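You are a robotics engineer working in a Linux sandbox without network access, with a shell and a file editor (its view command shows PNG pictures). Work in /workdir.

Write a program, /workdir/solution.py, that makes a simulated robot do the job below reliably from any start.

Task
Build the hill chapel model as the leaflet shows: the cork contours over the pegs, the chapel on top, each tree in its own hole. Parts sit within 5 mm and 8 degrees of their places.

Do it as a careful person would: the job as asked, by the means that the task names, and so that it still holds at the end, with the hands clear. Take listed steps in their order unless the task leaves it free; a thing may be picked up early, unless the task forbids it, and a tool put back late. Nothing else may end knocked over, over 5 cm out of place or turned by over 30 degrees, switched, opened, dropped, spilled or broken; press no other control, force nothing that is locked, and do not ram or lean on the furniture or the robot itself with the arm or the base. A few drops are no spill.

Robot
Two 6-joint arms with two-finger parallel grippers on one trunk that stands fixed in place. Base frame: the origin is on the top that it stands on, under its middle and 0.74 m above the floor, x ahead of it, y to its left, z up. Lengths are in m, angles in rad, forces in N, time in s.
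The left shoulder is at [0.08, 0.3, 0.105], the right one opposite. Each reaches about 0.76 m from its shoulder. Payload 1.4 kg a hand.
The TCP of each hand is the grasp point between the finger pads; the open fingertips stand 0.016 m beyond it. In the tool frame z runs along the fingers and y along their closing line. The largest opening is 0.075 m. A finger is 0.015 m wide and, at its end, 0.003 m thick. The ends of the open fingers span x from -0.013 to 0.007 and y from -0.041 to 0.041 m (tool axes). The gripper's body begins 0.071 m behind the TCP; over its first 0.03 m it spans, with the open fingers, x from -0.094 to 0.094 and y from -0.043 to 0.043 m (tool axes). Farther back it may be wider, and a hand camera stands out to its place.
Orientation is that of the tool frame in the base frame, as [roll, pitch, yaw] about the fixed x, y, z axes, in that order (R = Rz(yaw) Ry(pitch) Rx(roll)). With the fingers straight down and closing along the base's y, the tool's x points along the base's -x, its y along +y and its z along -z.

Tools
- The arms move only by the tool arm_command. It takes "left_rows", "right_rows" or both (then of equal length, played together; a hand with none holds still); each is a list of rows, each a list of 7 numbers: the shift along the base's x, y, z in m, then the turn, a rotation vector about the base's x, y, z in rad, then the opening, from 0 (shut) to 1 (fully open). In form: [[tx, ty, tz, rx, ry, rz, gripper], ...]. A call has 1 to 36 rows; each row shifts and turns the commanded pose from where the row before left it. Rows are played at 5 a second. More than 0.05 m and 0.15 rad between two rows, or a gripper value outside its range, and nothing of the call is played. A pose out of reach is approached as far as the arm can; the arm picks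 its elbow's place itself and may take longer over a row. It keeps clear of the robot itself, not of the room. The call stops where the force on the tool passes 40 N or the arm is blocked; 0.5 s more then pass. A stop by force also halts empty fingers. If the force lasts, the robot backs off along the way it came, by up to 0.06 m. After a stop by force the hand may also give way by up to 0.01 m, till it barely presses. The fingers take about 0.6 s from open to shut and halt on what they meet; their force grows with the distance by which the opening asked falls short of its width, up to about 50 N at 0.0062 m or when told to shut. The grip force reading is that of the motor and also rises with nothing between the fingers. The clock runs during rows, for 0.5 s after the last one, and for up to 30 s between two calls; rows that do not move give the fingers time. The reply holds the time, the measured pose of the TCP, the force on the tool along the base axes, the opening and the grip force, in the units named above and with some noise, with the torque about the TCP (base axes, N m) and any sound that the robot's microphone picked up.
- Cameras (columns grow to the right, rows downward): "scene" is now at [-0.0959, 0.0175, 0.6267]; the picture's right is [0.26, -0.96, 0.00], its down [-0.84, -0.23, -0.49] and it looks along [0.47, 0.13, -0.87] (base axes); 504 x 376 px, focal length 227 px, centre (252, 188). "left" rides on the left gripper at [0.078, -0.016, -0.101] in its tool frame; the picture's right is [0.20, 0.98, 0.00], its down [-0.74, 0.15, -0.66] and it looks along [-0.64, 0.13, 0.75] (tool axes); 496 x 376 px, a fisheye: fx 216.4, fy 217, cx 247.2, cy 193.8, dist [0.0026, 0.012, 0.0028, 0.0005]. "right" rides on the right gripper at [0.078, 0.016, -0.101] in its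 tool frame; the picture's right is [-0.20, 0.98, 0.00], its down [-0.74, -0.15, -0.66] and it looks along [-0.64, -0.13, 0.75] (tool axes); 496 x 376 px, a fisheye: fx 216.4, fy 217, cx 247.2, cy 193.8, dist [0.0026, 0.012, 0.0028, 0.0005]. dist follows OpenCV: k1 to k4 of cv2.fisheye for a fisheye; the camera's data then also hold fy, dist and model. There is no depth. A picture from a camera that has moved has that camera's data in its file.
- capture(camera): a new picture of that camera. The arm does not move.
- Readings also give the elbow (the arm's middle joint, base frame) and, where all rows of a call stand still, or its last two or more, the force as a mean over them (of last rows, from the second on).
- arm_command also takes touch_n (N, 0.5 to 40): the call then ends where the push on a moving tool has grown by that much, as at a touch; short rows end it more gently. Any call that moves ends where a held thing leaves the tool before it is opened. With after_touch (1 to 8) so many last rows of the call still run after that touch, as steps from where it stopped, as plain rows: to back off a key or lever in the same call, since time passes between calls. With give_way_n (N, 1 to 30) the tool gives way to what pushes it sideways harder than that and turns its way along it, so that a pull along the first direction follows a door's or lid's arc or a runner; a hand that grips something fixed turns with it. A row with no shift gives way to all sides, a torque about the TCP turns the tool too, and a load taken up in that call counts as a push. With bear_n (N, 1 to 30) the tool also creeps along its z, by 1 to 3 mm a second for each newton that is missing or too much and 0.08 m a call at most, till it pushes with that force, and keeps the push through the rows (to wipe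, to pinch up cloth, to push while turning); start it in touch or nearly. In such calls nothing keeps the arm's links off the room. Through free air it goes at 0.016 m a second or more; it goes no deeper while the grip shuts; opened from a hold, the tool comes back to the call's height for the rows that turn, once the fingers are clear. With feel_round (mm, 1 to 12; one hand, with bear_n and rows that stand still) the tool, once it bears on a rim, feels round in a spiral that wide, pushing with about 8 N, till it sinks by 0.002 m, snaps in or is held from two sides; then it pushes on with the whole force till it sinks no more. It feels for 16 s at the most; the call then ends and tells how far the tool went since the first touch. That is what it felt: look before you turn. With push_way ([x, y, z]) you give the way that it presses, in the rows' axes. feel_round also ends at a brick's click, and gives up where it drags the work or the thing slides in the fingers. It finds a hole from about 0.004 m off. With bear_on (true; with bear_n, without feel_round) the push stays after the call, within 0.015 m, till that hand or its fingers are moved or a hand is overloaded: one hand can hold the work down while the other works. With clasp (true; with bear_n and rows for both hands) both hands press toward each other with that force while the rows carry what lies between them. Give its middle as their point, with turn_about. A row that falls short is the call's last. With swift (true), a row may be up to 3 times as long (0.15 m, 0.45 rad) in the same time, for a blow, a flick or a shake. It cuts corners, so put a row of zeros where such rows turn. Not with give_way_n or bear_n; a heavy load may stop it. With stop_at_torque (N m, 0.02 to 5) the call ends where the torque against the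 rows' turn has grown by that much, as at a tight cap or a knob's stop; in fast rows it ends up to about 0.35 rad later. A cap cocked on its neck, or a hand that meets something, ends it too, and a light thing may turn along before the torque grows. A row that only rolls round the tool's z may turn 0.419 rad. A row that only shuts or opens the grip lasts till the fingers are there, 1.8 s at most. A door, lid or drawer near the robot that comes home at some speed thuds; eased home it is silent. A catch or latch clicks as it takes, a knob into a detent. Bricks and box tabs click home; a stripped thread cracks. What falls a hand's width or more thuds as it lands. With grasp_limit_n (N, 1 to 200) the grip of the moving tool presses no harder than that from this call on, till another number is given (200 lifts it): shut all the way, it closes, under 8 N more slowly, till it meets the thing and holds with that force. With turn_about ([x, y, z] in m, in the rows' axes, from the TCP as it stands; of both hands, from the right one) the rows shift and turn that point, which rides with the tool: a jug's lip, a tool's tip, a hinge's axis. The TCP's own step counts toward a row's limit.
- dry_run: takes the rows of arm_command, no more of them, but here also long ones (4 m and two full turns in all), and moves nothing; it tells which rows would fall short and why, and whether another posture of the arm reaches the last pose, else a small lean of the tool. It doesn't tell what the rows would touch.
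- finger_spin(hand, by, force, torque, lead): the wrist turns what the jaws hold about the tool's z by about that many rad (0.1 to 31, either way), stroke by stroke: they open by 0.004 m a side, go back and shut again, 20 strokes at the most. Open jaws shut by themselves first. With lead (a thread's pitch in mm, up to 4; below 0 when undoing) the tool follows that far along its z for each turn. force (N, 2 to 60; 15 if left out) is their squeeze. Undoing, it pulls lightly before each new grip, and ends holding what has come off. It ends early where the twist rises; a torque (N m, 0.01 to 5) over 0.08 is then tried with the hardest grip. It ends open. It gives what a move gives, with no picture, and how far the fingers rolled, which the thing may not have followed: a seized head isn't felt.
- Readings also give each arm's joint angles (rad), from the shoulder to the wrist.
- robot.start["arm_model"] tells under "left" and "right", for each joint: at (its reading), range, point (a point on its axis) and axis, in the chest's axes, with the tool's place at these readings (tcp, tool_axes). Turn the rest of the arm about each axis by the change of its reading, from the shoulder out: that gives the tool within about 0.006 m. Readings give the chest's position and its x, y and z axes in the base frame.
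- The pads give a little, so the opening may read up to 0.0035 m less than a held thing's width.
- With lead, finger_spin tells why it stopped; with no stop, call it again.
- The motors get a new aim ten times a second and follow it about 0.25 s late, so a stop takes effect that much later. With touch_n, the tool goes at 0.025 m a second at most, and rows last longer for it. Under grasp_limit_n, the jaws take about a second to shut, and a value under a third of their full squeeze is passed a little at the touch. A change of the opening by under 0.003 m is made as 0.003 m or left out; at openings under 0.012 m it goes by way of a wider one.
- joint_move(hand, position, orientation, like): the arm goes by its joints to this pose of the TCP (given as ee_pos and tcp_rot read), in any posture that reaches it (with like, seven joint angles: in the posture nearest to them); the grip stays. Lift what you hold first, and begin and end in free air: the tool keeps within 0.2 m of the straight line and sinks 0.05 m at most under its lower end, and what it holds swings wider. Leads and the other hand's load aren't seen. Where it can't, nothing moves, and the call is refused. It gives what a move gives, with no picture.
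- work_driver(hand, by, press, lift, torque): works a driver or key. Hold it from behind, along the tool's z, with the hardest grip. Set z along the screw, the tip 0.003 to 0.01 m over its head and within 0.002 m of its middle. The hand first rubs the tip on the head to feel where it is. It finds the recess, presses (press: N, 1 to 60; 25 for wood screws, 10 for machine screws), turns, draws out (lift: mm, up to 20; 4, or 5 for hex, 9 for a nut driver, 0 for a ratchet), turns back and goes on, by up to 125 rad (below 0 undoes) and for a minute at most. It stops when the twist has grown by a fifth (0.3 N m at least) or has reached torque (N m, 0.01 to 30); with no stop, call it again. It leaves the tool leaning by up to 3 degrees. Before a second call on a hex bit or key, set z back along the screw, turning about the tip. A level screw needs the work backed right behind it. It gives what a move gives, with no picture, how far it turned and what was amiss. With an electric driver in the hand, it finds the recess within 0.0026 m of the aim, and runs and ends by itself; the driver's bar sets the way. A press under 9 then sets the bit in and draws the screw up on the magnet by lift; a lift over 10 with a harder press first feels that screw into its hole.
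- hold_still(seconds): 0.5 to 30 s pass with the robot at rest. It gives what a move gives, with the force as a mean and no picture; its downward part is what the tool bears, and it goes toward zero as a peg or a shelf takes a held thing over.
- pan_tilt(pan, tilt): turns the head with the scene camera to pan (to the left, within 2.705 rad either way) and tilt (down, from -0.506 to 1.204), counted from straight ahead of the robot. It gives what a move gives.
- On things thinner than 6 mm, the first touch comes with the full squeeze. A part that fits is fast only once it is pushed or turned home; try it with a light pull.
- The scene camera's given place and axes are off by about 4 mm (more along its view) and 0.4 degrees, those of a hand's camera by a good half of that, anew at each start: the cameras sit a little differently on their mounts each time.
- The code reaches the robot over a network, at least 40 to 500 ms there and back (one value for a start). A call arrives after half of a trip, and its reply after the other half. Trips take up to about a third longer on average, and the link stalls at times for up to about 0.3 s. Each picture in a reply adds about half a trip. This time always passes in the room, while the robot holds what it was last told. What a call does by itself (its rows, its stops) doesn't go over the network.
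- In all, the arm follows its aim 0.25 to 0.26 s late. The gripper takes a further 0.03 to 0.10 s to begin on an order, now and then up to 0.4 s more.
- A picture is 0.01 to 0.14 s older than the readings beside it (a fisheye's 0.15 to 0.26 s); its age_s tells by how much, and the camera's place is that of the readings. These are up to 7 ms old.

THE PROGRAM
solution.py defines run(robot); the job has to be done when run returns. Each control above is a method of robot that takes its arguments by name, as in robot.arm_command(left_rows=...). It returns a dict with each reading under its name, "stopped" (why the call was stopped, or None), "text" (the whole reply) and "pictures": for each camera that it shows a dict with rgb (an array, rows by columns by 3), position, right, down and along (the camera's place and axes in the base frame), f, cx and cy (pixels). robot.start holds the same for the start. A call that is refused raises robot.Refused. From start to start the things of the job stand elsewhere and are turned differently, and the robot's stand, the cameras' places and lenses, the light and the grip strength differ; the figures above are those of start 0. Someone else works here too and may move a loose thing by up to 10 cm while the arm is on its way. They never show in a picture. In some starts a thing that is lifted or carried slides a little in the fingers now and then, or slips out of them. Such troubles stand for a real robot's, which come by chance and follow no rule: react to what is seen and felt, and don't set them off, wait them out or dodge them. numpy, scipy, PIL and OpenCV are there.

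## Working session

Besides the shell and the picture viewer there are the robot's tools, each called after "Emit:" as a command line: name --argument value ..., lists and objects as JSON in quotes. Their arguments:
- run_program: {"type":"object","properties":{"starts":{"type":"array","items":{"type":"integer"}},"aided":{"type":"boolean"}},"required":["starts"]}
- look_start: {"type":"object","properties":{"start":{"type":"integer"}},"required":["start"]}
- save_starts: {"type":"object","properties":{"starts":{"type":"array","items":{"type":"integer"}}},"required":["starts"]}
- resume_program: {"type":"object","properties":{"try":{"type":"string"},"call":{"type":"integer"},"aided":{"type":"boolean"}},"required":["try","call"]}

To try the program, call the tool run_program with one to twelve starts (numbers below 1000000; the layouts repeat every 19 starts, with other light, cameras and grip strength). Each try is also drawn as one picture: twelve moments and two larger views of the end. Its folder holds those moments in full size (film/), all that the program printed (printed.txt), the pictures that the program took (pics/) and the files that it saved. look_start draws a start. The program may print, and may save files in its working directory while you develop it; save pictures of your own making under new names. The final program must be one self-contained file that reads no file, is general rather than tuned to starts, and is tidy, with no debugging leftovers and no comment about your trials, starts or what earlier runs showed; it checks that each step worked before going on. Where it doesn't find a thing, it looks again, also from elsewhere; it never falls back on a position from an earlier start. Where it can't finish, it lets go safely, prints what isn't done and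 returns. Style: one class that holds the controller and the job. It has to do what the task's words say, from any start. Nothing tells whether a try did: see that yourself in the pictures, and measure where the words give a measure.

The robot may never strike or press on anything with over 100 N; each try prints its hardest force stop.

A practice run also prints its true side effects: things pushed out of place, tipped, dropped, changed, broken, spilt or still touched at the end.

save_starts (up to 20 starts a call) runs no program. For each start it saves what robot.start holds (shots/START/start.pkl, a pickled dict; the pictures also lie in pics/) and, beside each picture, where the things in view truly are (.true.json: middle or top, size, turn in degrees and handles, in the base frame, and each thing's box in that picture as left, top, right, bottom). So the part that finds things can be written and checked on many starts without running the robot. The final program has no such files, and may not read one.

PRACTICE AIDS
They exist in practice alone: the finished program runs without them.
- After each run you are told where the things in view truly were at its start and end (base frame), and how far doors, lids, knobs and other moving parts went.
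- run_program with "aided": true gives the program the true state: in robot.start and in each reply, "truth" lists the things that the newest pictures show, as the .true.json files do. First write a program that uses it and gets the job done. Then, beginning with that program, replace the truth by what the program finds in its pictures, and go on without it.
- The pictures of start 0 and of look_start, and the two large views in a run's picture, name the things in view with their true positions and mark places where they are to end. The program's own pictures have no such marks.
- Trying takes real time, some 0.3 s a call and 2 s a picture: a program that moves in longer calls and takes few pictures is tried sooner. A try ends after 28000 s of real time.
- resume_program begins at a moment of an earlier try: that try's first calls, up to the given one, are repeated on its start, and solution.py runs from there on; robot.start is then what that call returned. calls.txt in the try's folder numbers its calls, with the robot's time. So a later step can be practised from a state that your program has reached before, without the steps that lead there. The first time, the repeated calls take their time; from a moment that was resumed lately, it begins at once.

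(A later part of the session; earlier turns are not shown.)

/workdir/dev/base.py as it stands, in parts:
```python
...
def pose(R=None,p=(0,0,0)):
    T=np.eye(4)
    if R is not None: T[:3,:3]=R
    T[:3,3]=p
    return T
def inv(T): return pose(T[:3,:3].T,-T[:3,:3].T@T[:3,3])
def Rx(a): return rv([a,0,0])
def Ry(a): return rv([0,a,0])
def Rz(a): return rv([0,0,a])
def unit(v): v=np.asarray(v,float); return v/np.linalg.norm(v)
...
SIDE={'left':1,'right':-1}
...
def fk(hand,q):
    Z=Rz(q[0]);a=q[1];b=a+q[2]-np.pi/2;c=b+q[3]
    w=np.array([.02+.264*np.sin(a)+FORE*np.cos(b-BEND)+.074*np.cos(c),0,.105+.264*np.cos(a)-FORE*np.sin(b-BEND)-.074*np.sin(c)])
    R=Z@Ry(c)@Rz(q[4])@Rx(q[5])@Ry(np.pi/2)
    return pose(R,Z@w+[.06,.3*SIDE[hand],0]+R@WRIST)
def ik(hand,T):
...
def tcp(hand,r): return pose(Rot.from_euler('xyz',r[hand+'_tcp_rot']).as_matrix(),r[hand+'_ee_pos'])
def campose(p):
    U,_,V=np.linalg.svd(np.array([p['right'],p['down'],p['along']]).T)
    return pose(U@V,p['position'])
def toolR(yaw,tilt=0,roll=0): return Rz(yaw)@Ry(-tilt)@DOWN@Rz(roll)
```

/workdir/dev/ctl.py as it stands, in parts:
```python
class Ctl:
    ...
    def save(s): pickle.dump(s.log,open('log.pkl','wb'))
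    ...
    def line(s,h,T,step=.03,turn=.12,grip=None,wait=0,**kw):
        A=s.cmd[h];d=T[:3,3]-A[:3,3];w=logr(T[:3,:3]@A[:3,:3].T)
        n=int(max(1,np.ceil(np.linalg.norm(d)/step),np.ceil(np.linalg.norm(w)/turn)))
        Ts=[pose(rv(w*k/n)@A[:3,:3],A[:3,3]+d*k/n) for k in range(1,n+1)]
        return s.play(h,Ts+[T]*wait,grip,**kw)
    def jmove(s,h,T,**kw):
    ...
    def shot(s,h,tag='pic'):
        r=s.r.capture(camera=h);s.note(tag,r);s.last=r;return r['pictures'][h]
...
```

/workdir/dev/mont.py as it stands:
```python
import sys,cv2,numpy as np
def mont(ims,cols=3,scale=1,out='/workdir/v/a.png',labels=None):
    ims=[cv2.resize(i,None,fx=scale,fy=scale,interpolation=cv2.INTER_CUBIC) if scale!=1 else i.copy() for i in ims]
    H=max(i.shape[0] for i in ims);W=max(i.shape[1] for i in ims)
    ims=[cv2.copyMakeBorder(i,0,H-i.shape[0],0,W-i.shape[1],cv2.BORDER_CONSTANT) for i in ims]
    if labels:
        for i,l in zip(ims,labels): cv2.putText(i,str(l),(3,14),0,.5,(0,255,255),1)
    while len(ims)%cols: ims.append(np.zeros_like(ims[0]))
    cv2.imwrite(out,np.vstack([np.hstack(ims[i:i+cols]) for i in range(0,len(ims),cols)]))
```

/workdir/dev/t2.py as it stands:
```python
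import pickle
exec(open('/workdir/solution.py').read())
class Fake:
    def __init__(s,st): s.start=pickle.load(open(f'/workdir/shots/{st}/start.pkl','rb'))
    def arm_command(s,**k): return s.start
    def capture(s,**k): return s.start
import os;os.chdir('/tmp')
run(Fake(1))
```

View /workdir/v/a.png

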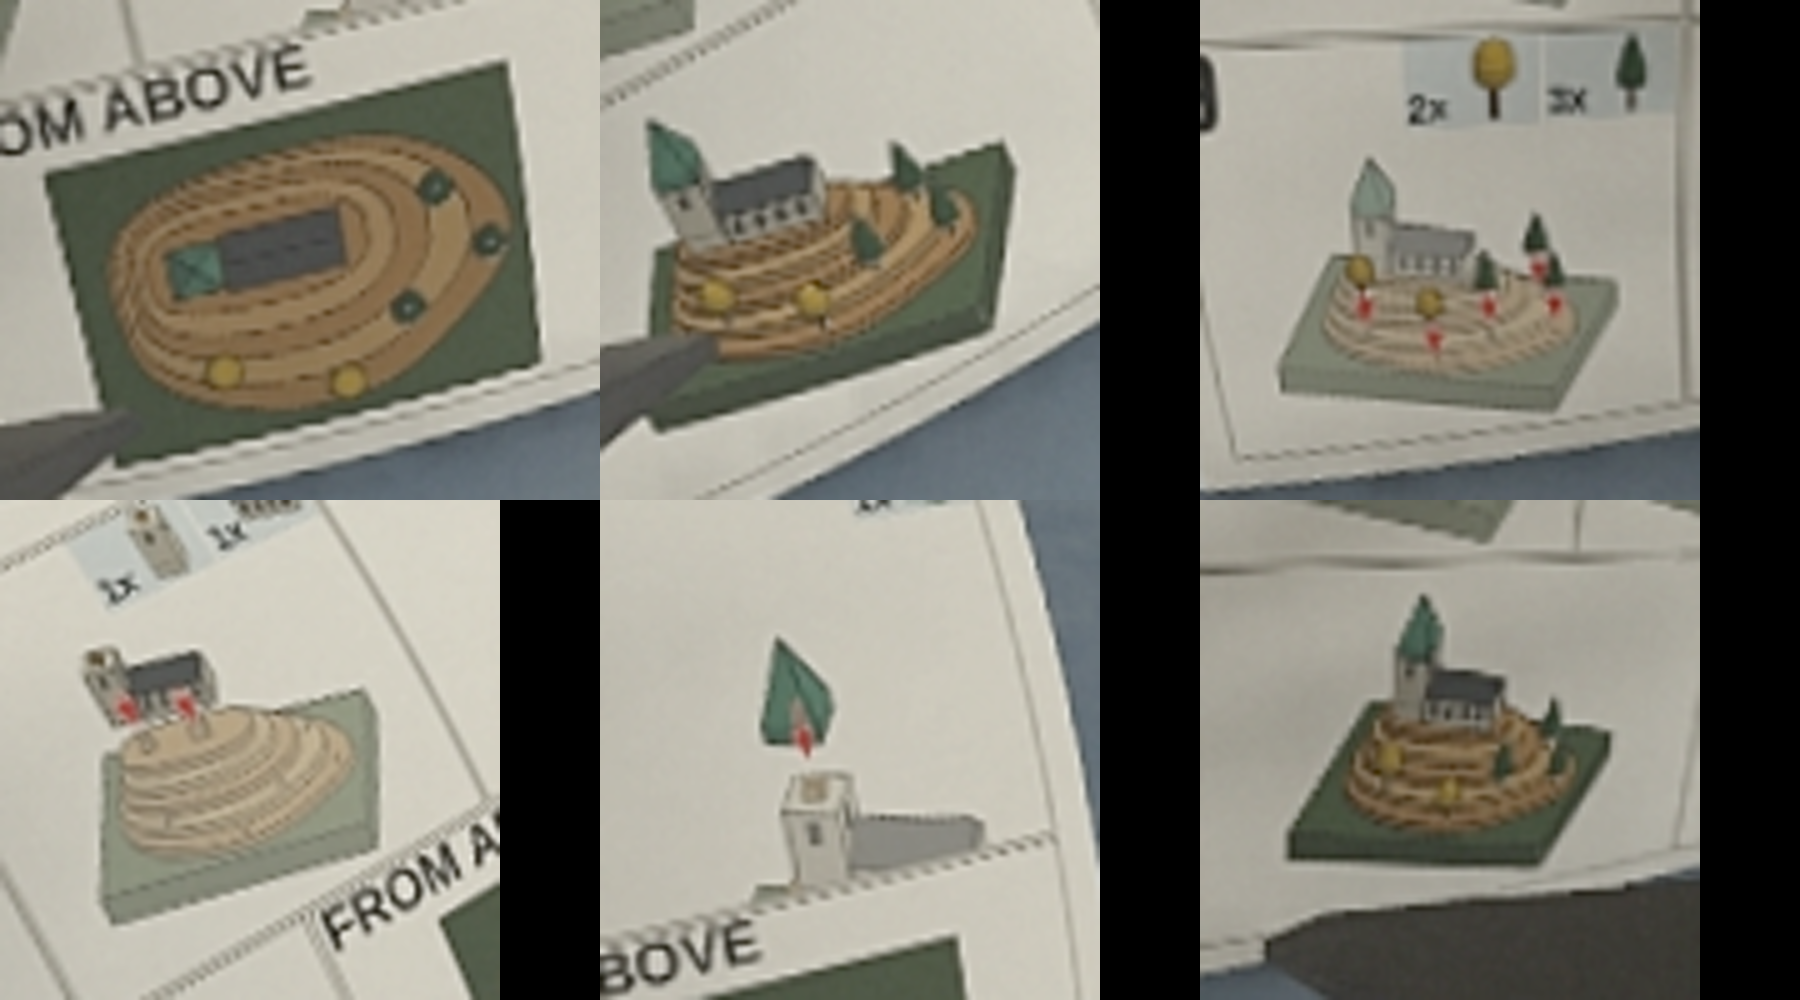

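View /workdir/v/b.png

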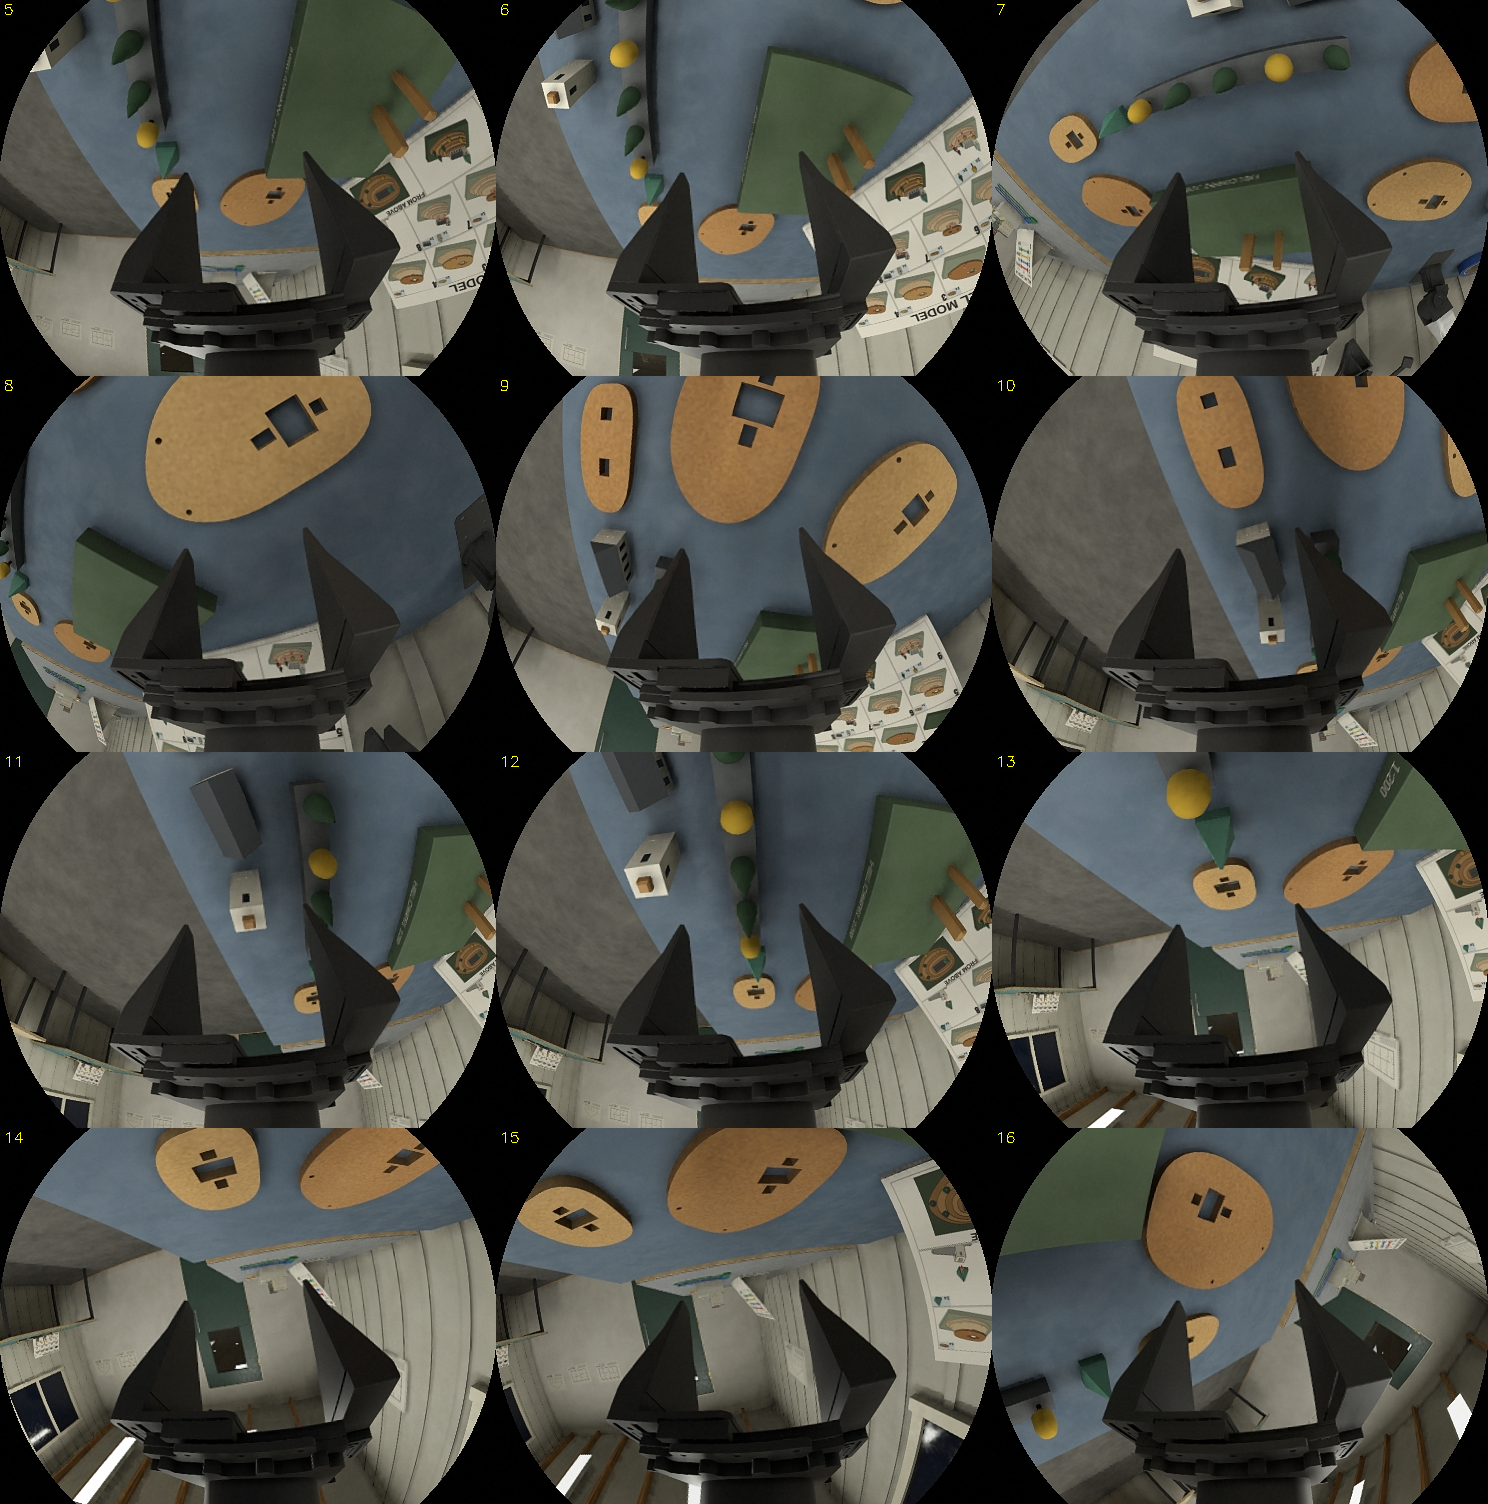

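```bash
cd /workdir/dev && cat > e2.py <<'EOF'
HP=np.array([[0,.041,.016],[0,-.041,.016],[0,0,.016],[.095,.03,-.09],[.095,-.03,-.09],[-.09,.05,-.07],[-.09,-.05,-.07],[0,.06,-.07],[0,-.06,-.07],[-.04,.07,-.1],[-.04,-.07,-.1]])
def clear(T,things):
    P=HP@T[:3,:3].T+T[:3,3];m=P[:,2].min()
    for t in things:
        L=(P-t['centre'])@Rz(np.radians(t['yaw']));d=np.abs(L)-np.array(t['size'])/2
        m=min(m,np.linalg.norm(np.maximum(d,0),axis=1).min()-(.03 if 'leaflet' in t['name'] else 0))
    return m
def pathok(c,h,T,things):
    a=ik(h,c.cmd[h])[0];b=ik(h,T)[0]
    return all(clear(fk(h,a+(b-a)*k/20),things)>.018 for k in range(3,21))
def run(robot):
    c=Ctl(robot);things=robot.start['truth'];rng=np.random.default_rng(0)
    def upd():
        for t in c.last.get('truth',[]):
            for i,o in enumerate(things):
                if o['name']==t['name'] and 'spruce' not in t['name'] and 'birch' not in t['name']: things[i]=t
    def find(n): return np.array([t for t in things if n in t['name']][0]['centre'])
    plan=[('left','baseboard',22,.12,.24),('left','large cork',6,.1,.18),('left','medium',4,.1,.18),('left','largest',8,.11,.2),('left','small cork',8,.11,.2),('left','spire',8,.07,.15),('left','tower',8,.07,.15),('left','nave',8,.07,.15),('left','spruce',6,.06,.13),('left','birch',6,.06,.13),('right','medium',6,.1,.18),('right','smallest',6,.08,.15),('right','nave',6,.07,.14),('right','spruce',5,.06,.15),('right','baseboard',8,.15,.3)]
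    prev='left'
    for h,name,n,d0,d1 in plan:
        if h!=prev: c.jmove(prev,pose(toolR(0,.6),[.3,.3,.28]));prev=h
        k=0
        for it in range(6000):
            if k>=n: break
            tg=find(name);T=pose(toolR(np.arctan2(tg[1]-.3*SIDE[h],tg[0]-.06)+rng.uniform(-.9,.9),rng.uniform(-.2,1.),rng.uniform(-1.9,1.9)))
            ray=Ry(rng.uniform(-.4,.4))@Rx(rng.uniform(.25,.55))@[0,0,1]*rng.uniform(d0,d1)
            C=T@c.X[h];T[:3,3]=tg-C[:3,:3]@ray-C[:3,3]
            if (C[:3,:3]@unit(ray))[2]>(-.65 if 'cork' in name or 'larg' in name or 'small' in name or 'medium' in name else -.3): continue
            if ik(h,T)[1]<.08 or clear(T,things)<.025 or T[0,3]<.2: continue
            if not pathok(c,h,T,things):
                a=ik(h,c.cmd[h])[0];U=fk(h,np.array([a[0],.1,1.5,.9,0,0]))
                if it%50==49 and pathok(c,h,U,things): c.jmove(h,U)
                continue
            c.jmove(h,T,);c.line(h,T,wait=1);c.shot(h,'pic '+h+' '+name);upd();k+=1
        print(h,name,k)
    c.jmove('right',pose(toolR(0,.6),[.35,-.3,.28]))
    c.shot('scene','scene')
    c.save()
EOF
cat base.py ctl.py e2.py > ../solution.py
```

```text
(no output)
```

Emit:
run_program --starts '[0]' --aided true

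```text
start 0: the program ran to its end; ended at 359 s after 277 calls; force stops 0; side effects: none; picture: runs/004_start0/film.png
truly, at the start (base frame, m): hill model baseboard middle [0.408, 0.264, 0.046], turned 41.0 degrees; largest cork contour middle [0.561, 0.481, 0.005], turned 46.0 degrees; large cork contour middle [0.155, 0.138, 0.005], turned 42.0 degrees; medium cork contour middle [0.255, -0.006, 0.005], turned 34.0 degrees; small cork contour middle [0.644, 0.345, 0.005], turned 53.0 degrees; smallest cork contour middle [0.308, -0.129, 0.005], turned 34.0 degrees; model chapel nave middle [0.481, 0.061, 0.022], turned 44.0 degrees; model chapel tower middle [0.572, 0.124, 0.033], turned 53.0 degrees; model chapel spire middle [0.632, 0.188, 0.025], turned 21.0 degrees; model spruce middle [0.418, 0.086, 0.036], turned 45.0 degrees; model spruce middle [0.484, 0.152, 0.036], turned 45.0 degrees; model spruce middle [0.518, 0.185, 0.036], turned 45.0 degrees; model birch middle [0.451, 0.119, 0.029], turned 45.0 degrees; model birch middle [0.551, 0.219, 0.029], turned 45.0 degrees; hill chapel leaflet middle [0.293, 0.569, 0.133], turned 31.0 degrees
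truly, at the end (base frame, m): hill model baseboard middle [0.408, 0.264, 0.046], turned 41.0 degrees; largest cork contour middle [0.561, 0.481, 0.005], turned 46.0 degrees; large cork contour middle [0.155, 0.138, 0.005], turned 42.0 degrees; medium cork contour middle [0.255, -0.006, 0.005], turned 34.0 degrees; small cork contour middle [0.644, 0.345, 0.005], turned 53.0 degrees; smallest cork contour middle [0.308, -0.129, 0.005], turned 34.0 degrees; model chapel nave middle [0.481, 0.061, 0.022], turned 44.0 degrees; model chapel tower middle [0.572, 0.124, 0.033], turned 53.0 degrees; model chapel spire middle [0.632, 0.188, 0.025], turned 21.0 degrees; model spruce middle [0.418, 0.086, 0.036], turned 45.0 degrees; model spruce middle [0.484, 0.152, 0.036], turned 45.0 degrees; model spruce middle [0.518, 0.185, 0.036], turned 45.0 degrees; model birch middle [0.451, 0.119, 0.029], turned 45.0 degrees; model birch middle [0.551, 0.219, 0.029], turned 45.0 degrees; hill chapel leaflet middle [0.293, 0.569, 0.133], turned 31.0 degrees
left baseboard 22
left large cork 6
left medium 4
left largest 8
left small cork 8
left spire 0
left tower 8
left nave 0
left spruce 6
left birch 0
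right medium 6
right smallest 6
right nave 6
right spruce 2
right baseboard 8
```

```bash
cd /workdir/dev; cat > vis.py <<'EOF'
from base import *
from mont import mont
class Cam:
    def __init__(s,p):
        s.rgb=p['rgb'];s.T=campose(p);s.f=np.array([p['f'],p.get('fy',p['f'])]);s.c=np.array([p['cx'],p['cy']])
        s.k=np.array(p['dist']) if p.get('model')=='fisheye' else None
        s.img=cv2.GaussianBlur(s.rgb.astype(np.float32),(0,0),.6)
    def pix(s,P):
        if s.k is None: return P[...,:2]/np.maximum(P[...,2:],1e-3)*s.f+s.c
        r=np.hypot(P[...,0],P[...,1])+1e-12;t=np.arctan2(r,P[...,2]);u=t*t
        return P[...,:2]*(t*(1+u*(s.k[0]+u*(s.k[1]+u*(s.k[2]+u*s.k[3]))))/r)[...,None]*s.f+s.c
    def proj(s,P,T=None):
        T=s.T if T is None else T
        return s.pix((np.asarray(P)-T[:3,3])@T[:3,:3])
    def ray(s,uv):
        m=(np.asarray(uv,float)-s.c)/s.f
        if s.k is None:
            d=np.concatenate([m,np.ones_like(m[...,:1])],-1);return d/np.linalg.norm(d,axis=-1,keepdims=True)
        r=np.linalg.norm(m,axis=-1)+1e-12;t=r.copy()
        for _ in range(8): u=t*t;t=r/(1+u*(s.k[0]+u*(s.k[1]+u*(s.k[2]+u*s.k[3]))))
        return np.concatenate([m*(np.sin(t)/r)[...,None],np.cos(t)[...,None]],-1)
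    def onplane(s,uv,z,T=None):
        T=s.T if T is None else T
        d=s.ray(uv)@T[:3,:3].T;return T[:3,3]+d*((z-T[2,3])/d[...,2])[...,None]
    def warp(s,P,T=None):
        uv=s.proj(P,T).astype(np.float32);return cv2.remap(s.rgb,uv[...,0],uv[...,1],cv2.INTER_CUBIC)
    def look(s,target,half,n=300,T=None):
        T=s.T if T is None else T
        d=unit(target-T[:3,3]);x=unit(np.cross(d,[0,0,1]));y=np.cross(d,x);g=np.linspace(-half,half,n)
        return s.warp(target+g[None,:,None]*x+g[:,None,None]*y,T)
def load(run):
    L=pickle.load(open(f'/workdir/runs/{run}/log.pkl','rb'));out=[]
    for tag,cmd,r in L:
        if tag.startswith('pic'):
            h=list(r['pictures'])[0];c=Cam(r['pictures'][h]);c.tag=tag;c.hand=h;c.r=r;c.cmd=cmd;out.append(c)
    return out,L
def gam(a,g=.7): return (255*(a/255.)**g).astype(np.uint8)[:,:,::-1]
EOF
python3 -c "
from vis import *
C,L=load('004_start0');th=L[0][2]['truth']
ims=[];lab=[]
for i,c in enumerate(C):
    n=c.tag.split(' ',2)[2]
    if n in ('tower','nave','spruce') or (n=='baseboard' and i%3==0):
        t=[t for t in th if n in t['name']][0]
        ims.append(gam(c.look(np.array(t['centre'])+([-.025,0,.01] if n=='baseboard' else 0),.06,250)));lab.append(i)
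mont(ims,7,labels=lab)
"
```

```text
(no output)
```

View /workdir/v/a.png

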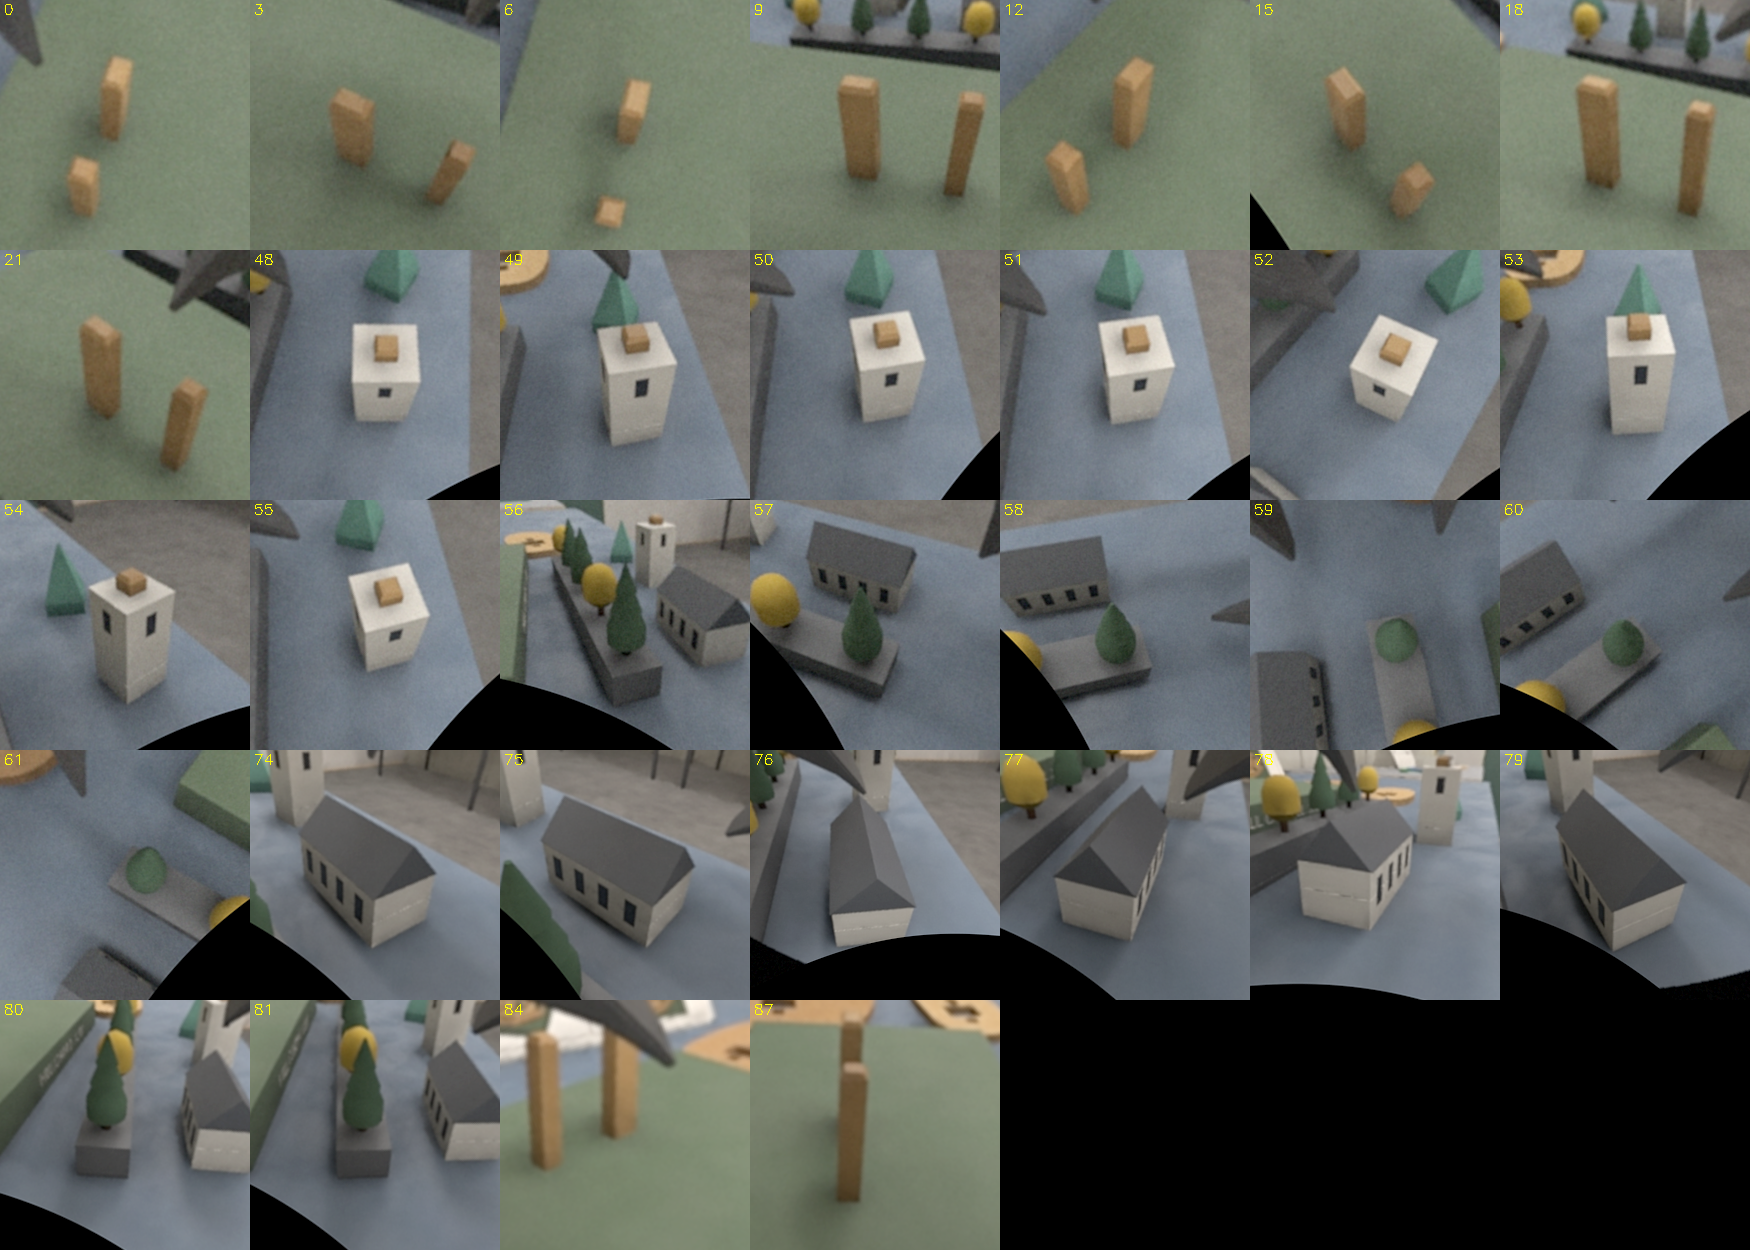

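```bash
cd /workdir/dev; python3 -c "
from vis import *
C,L=load('004_start0');th=L[0][2]['truth']
ims=[];lab=[]
for i,c in enumerate(C):
    n=c.tag.split(' ',2)[2]
    if n in ('large cork','medium','largest','small cork','smallest') or (n=='baseboard' and i<8):
        t=[t for t in th if n in t['name']][0]
        X,Y=np.meshgrid(np.arange(-.14,.14,.001),np.arange(.1,-.1,-.001))
        P=np.stack([X,Y,X*0],-1)@Rz(np.radians(t['yaw'])).T+[*t['centre'][:2],.03 if n=='baseboard' else .01]
        ims.append(gam(c.warp(P),.8));lab.append(i)
mont(ims,7,.9,labels=lab)
"
```

```text
(no output)
```

View /workdir/v/a.png

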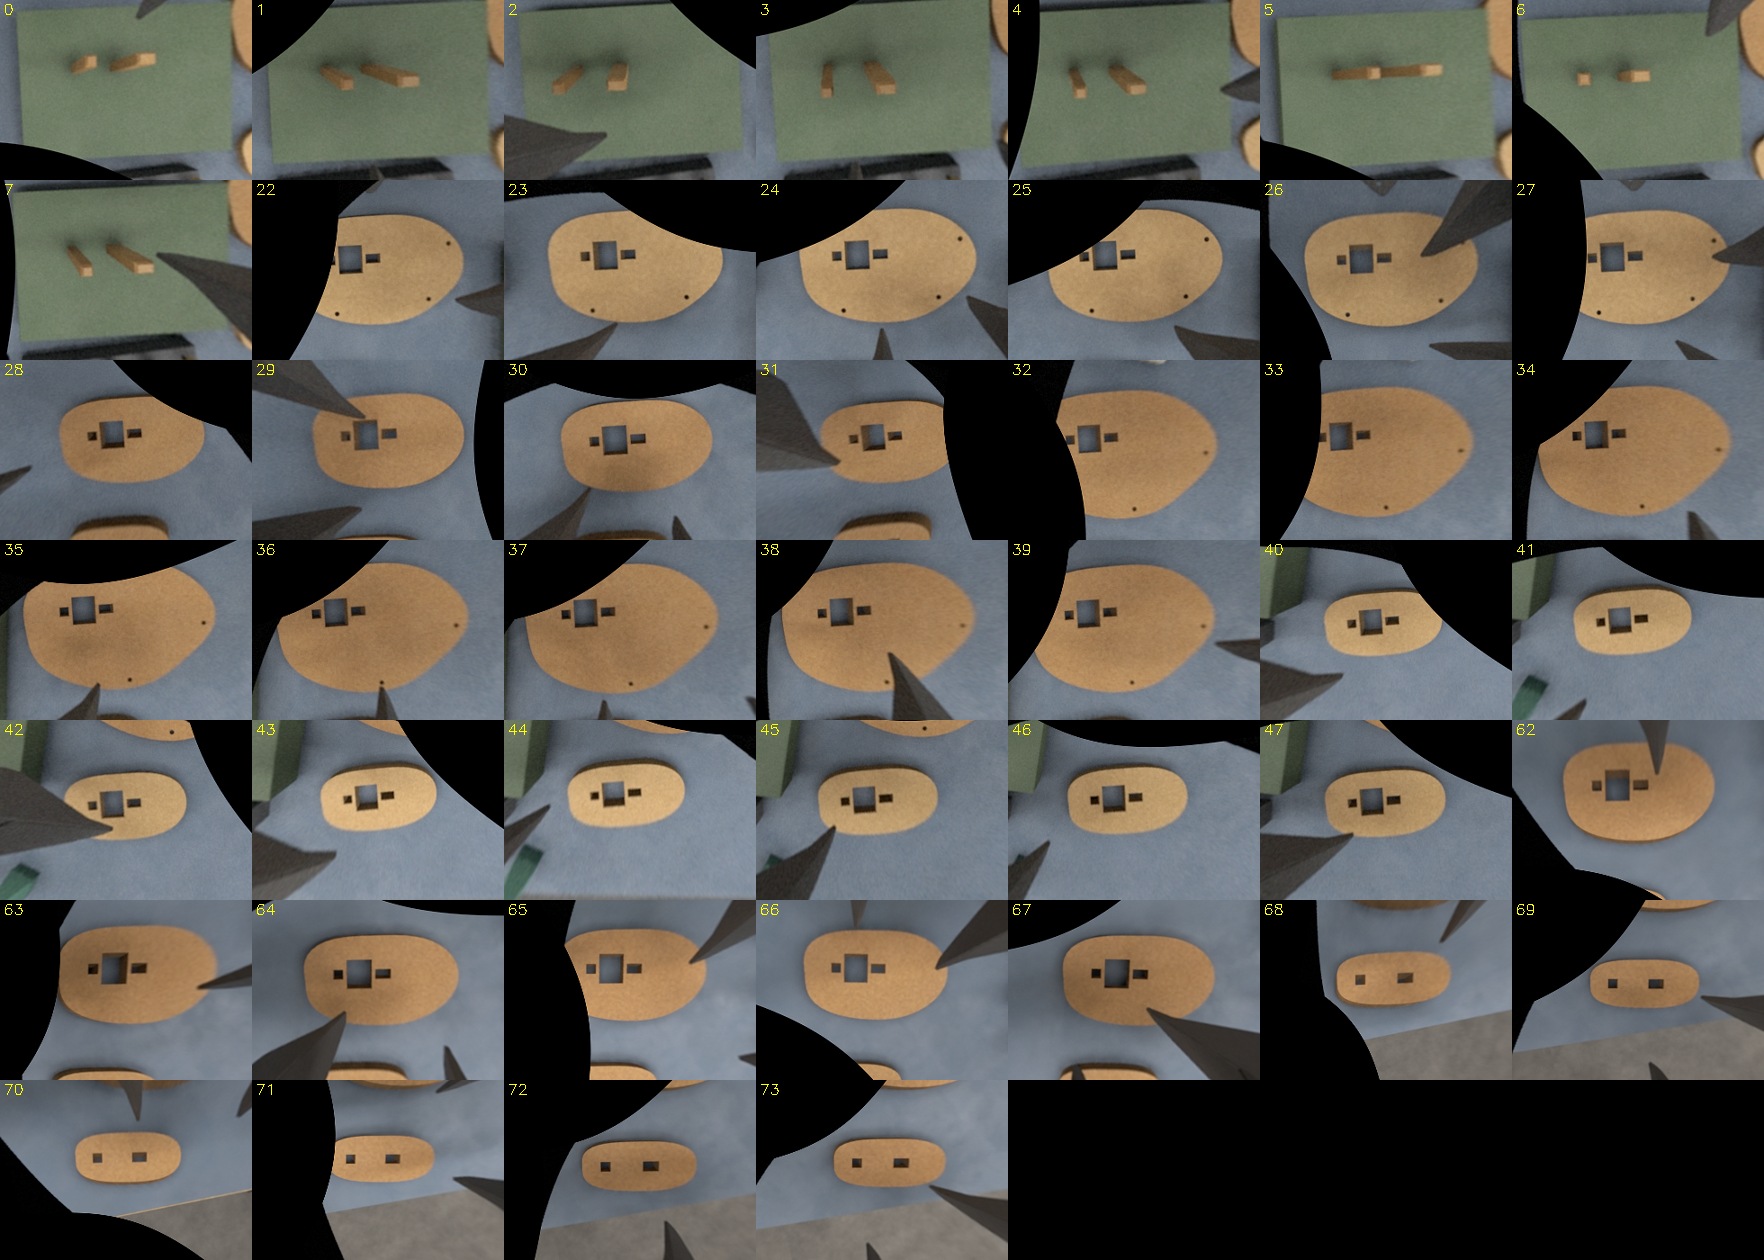

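```bash
cd /workdir/dev && cat > e3.py <<'EOF'
def run(robot):
    c=Ctl(robot)
    c.jmove('left',pose(toolR(0,.6),[.3,.3,.28]))
    c.jmove('right',pose(toolR(0,.6),[.3,-.3,.25]))
    def both(A,dists=(.2,),els=(10,),azs=(-90,)):
        c.jmove('right',A);tg=(A@[-.02,0,-.05,1])[:3]
        for el in els:
          for az in azs:
            for d in (.2,.22,.25,.28):
                best=None
                e,a=np.radians([el,az]);v=np.array([np.cos(e)*np.cos(a),np.cos(e)*np.sin(a),-np.sin(e)])
                for roll in np.radians(np.arange(-180,180,5)):
                    x=np.array([-np.sin(a),np.cos(a),0]);R=np.array([x,np.cross(v,x),v]).T@Rz(roll)@Rx((85-193)/217)
                    T=pose(R,tg-d*v)@inv(c.X['left']);q,m=ik('left',T)
                    if m>.08 and T[2,3]>.13 and (best is None or abs(q[5])<best[0]): best=(abs(q[5]),T)
                if best: break
            if best is None: print('none',el,az);continue
            c.jmove('left',best[1],);c.line('left',best[1],wait=1);c.shot('left','pic hand')
    for roll,g in [(0,1),(0,0),(-1.57,1),(-1.57,0),(1.57,1),(1.57,.4),(.8,1),(-.8,1)]:
        A=pose(toolR(0,.5)@Rz(roll),[.36,-.2,.17])
        c.jmove('right',A,grip=g);c.line('right',A,wait=3)
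        both(A,els=(0,25),azs=(-90,))
        c.shot('right','pic own')
    for g in (1,.8,.6,.4,.2,0):
        c.line('left',c.cmd['left'],grip=g,wait=4);c.shot('left','pic own')
    c.save()
EOF
cat base.py ctl.py e3.py > ../solution.py; sed -i 's/Fake(1)/Fake(0)/' t2.py; python3 t2.py
```

```text
(no output)
```

Emit:
run_program --starts '[0]'

```text
start 0: the program ran to its end; ended at 121 s after 94 calls; force stops 0; side effects: none; picture: runs/005_start0/film.png
truly, at the start (base frame, m): hill model baseboard middle [0.408, 0.264, 0.046], turned 41.0 degrees; largest cork contour middle [0.561, 0.481, 0.005], turned 46.0 degrees; large cork contour middle [0.155, 0.138, 0.005], turned 42.0 degrees; medium cork contour middle [0.255, -0.006, 0.005], turned 34.0 degrees; small cork contour middle [0.644, 0.345, 0.005], turned 53.0 degrees; smallest cork contour middle [0.308, -0.129, 0.005], turned 34.0 degrees; model chapel nave middle [0.481, 0.061, 0.022], turned 44.0 degrees; model chapel tower middle [0.572, 0.124, 0.033], turned 53.0 degrees; model chapel spire middle [0.632, 0.188, 0.025], turned 21.0 degrees; model spruce middle [0.418, 0.086, 0.036], turned 45.0 degrees; model spruce middle [0.484, 0.152, 0.036], turned 45.0 degrees; model spruce middle [0.518, 0.185, 0.036], turned 45.0 degrees; model birch middle [0.451, 0.119, 0.029], turned 45.0 degrees; model birch middle [0.551, 0.219, 0.029], turned 45.0 degrees; hill chapel leaflet middle [0.293, 0.569, 0.133], turned 31.0 degrees
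truly, at the end (base frame, m): hill model baseboard middle [0.408, 0.264, 0.046], turned 41.0 degrees; largest cork contour middle [0.561, 0.481, 0.005], turned 46.0 degrees; large cork contour middle [0.155, 0.138, 0.005], turned 42.0 degrees; medium cork contour middle [0.255, -0.006, 0.005], turned 34.0 degrees; small cork contour middle [0.644, 0.345, 0.005], turned 53.0 degrees; smallest cork contour middle [0.308, -0.129, 0.005], turned 34.0 degrees; model chapel nave middle [0.481, 0.061, 0.022], turned 44.0 degrees; model chapel tower middle [0.572, 0.124, 0.033], turned 53.0 degrees; model chapel spire middle [0.632, 0.188, 0.025], turned 21.0 degrees; model spruce middle [0.418, 0.086, 0.036], turned 45.0 degrees; model spruce middle [0.484, 0.152, 0.036], turned 45.0 degrees; model spruce middle [0.518, 0.185, 0.036], turned 45.0 degrees; model birch middle [0.451, 0.119, 0.029], turned 45.0 degrees; model birch middle [0.551, 0.219, 0.029], turned 45.0 degrees
```

```bash
cd /workdir/dev; python3 -c "
from vis import *
C,L=load('005_start0')
ims=[];lab=[]
for i,c in enumerate(C):
    if c.tag=='pic hand':
        A=tcp('right',c.r);tg=(A@[-.01,0,-.06,1])[:3]
        d=unit(tg-c.T[:3,3]);y=unit(A[:3,2]-d*(d@A[:3,2]));x=np.cross(y,d);g=np.linspace(-.13,.13,400)
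        ims.append(gam(c.warp(tg+g[None,:,None]*x+g[:,None,None]*y),.5));lab.append(i)
mont([ims[i] for i in (0,1,2,4,5,6,8,9,10,11,12,14)],4,labels=[lab[i] for i in (0,1,2,4,5,6,8,9,10,11,12,14)])
"
```

```text
Traceback (most recent call last):
  File "<string>", line 7, in <module>
    A=tcp('right',c.r);tg=(A@[-.01,0,-.06,1])[:3]
  File "/workdir/dev/base.py", line 37, in tcp
    def tcp(hand,r): return pose(Rot.from_euler('xyz',r[hand+'_tcp_rot']).as_matrix(),r[hand+'_ee_pos'])
                                                      ~^^^^^^^^^^^^^^^^^
KeyError: 'right_tcp_rot'
```

View /workdir/v/a.png

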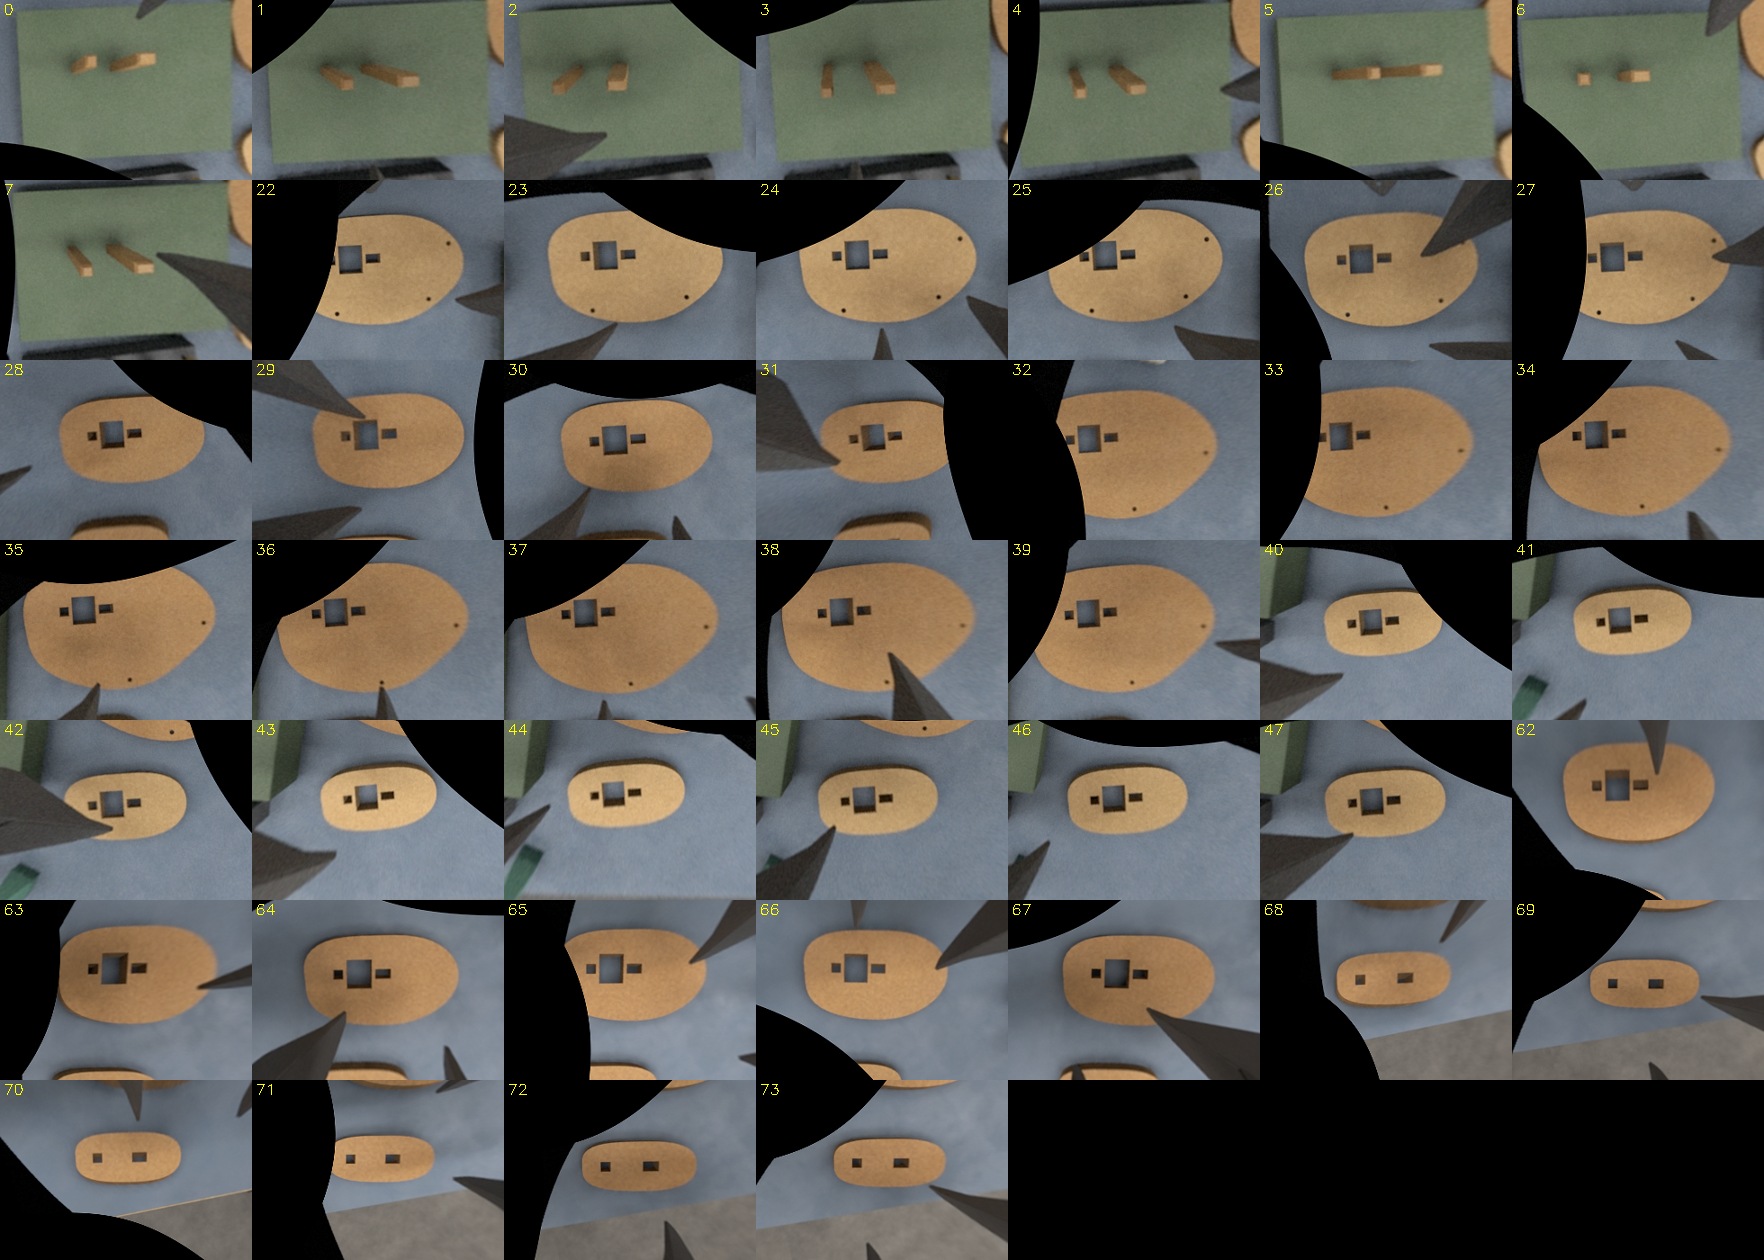

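```bash
cd /workdir/dev; python3 - <<'EOF'
s=open('vis.py').read()
s=s.replace("    for tag,cmd,r in L:\n","    for tag,cmd,r in L:\n        if 'left_ee_pos' in r: last=r\n").replace("c.r=r;","c.r=last;c.rr=r;")
open('vis.py','w').write(s)
EOF
python3 -c "
from vis import *
C,L=load('005_start0');print(C[0].rr.keys(),C[0].rr['text'])
ims=[];lab=[]
for i,c in enumerate(C):
    if c.tag=='pic hand':
        A=tcp('right',c.r);tg=(A@[-.01,0,-.06,1])[:3]
        d=unit(tg-c.T[:3,3]);y=unit(A[:3,2]-d*(d@A[:3,2]));x=np.cross(y,d);g=np.linspace(-.13,.13,400)
        ims.append(gam(c.warp(tg+g[None,:,None]*x+g[:,None,None]*y),.5));lab.append(i)
mont([ims[i] for i in (0,1,2,4,5,6,8,9,10,11,12,14)],4,labels=[lab[i] for i in (0,1,2,4,5,6,8,9,10,11,12,14)],out='/workdir/v/c.png')
"
```

```text
dict_keys(['stopped', 'text', 'taken', 'pictures']) taken
```

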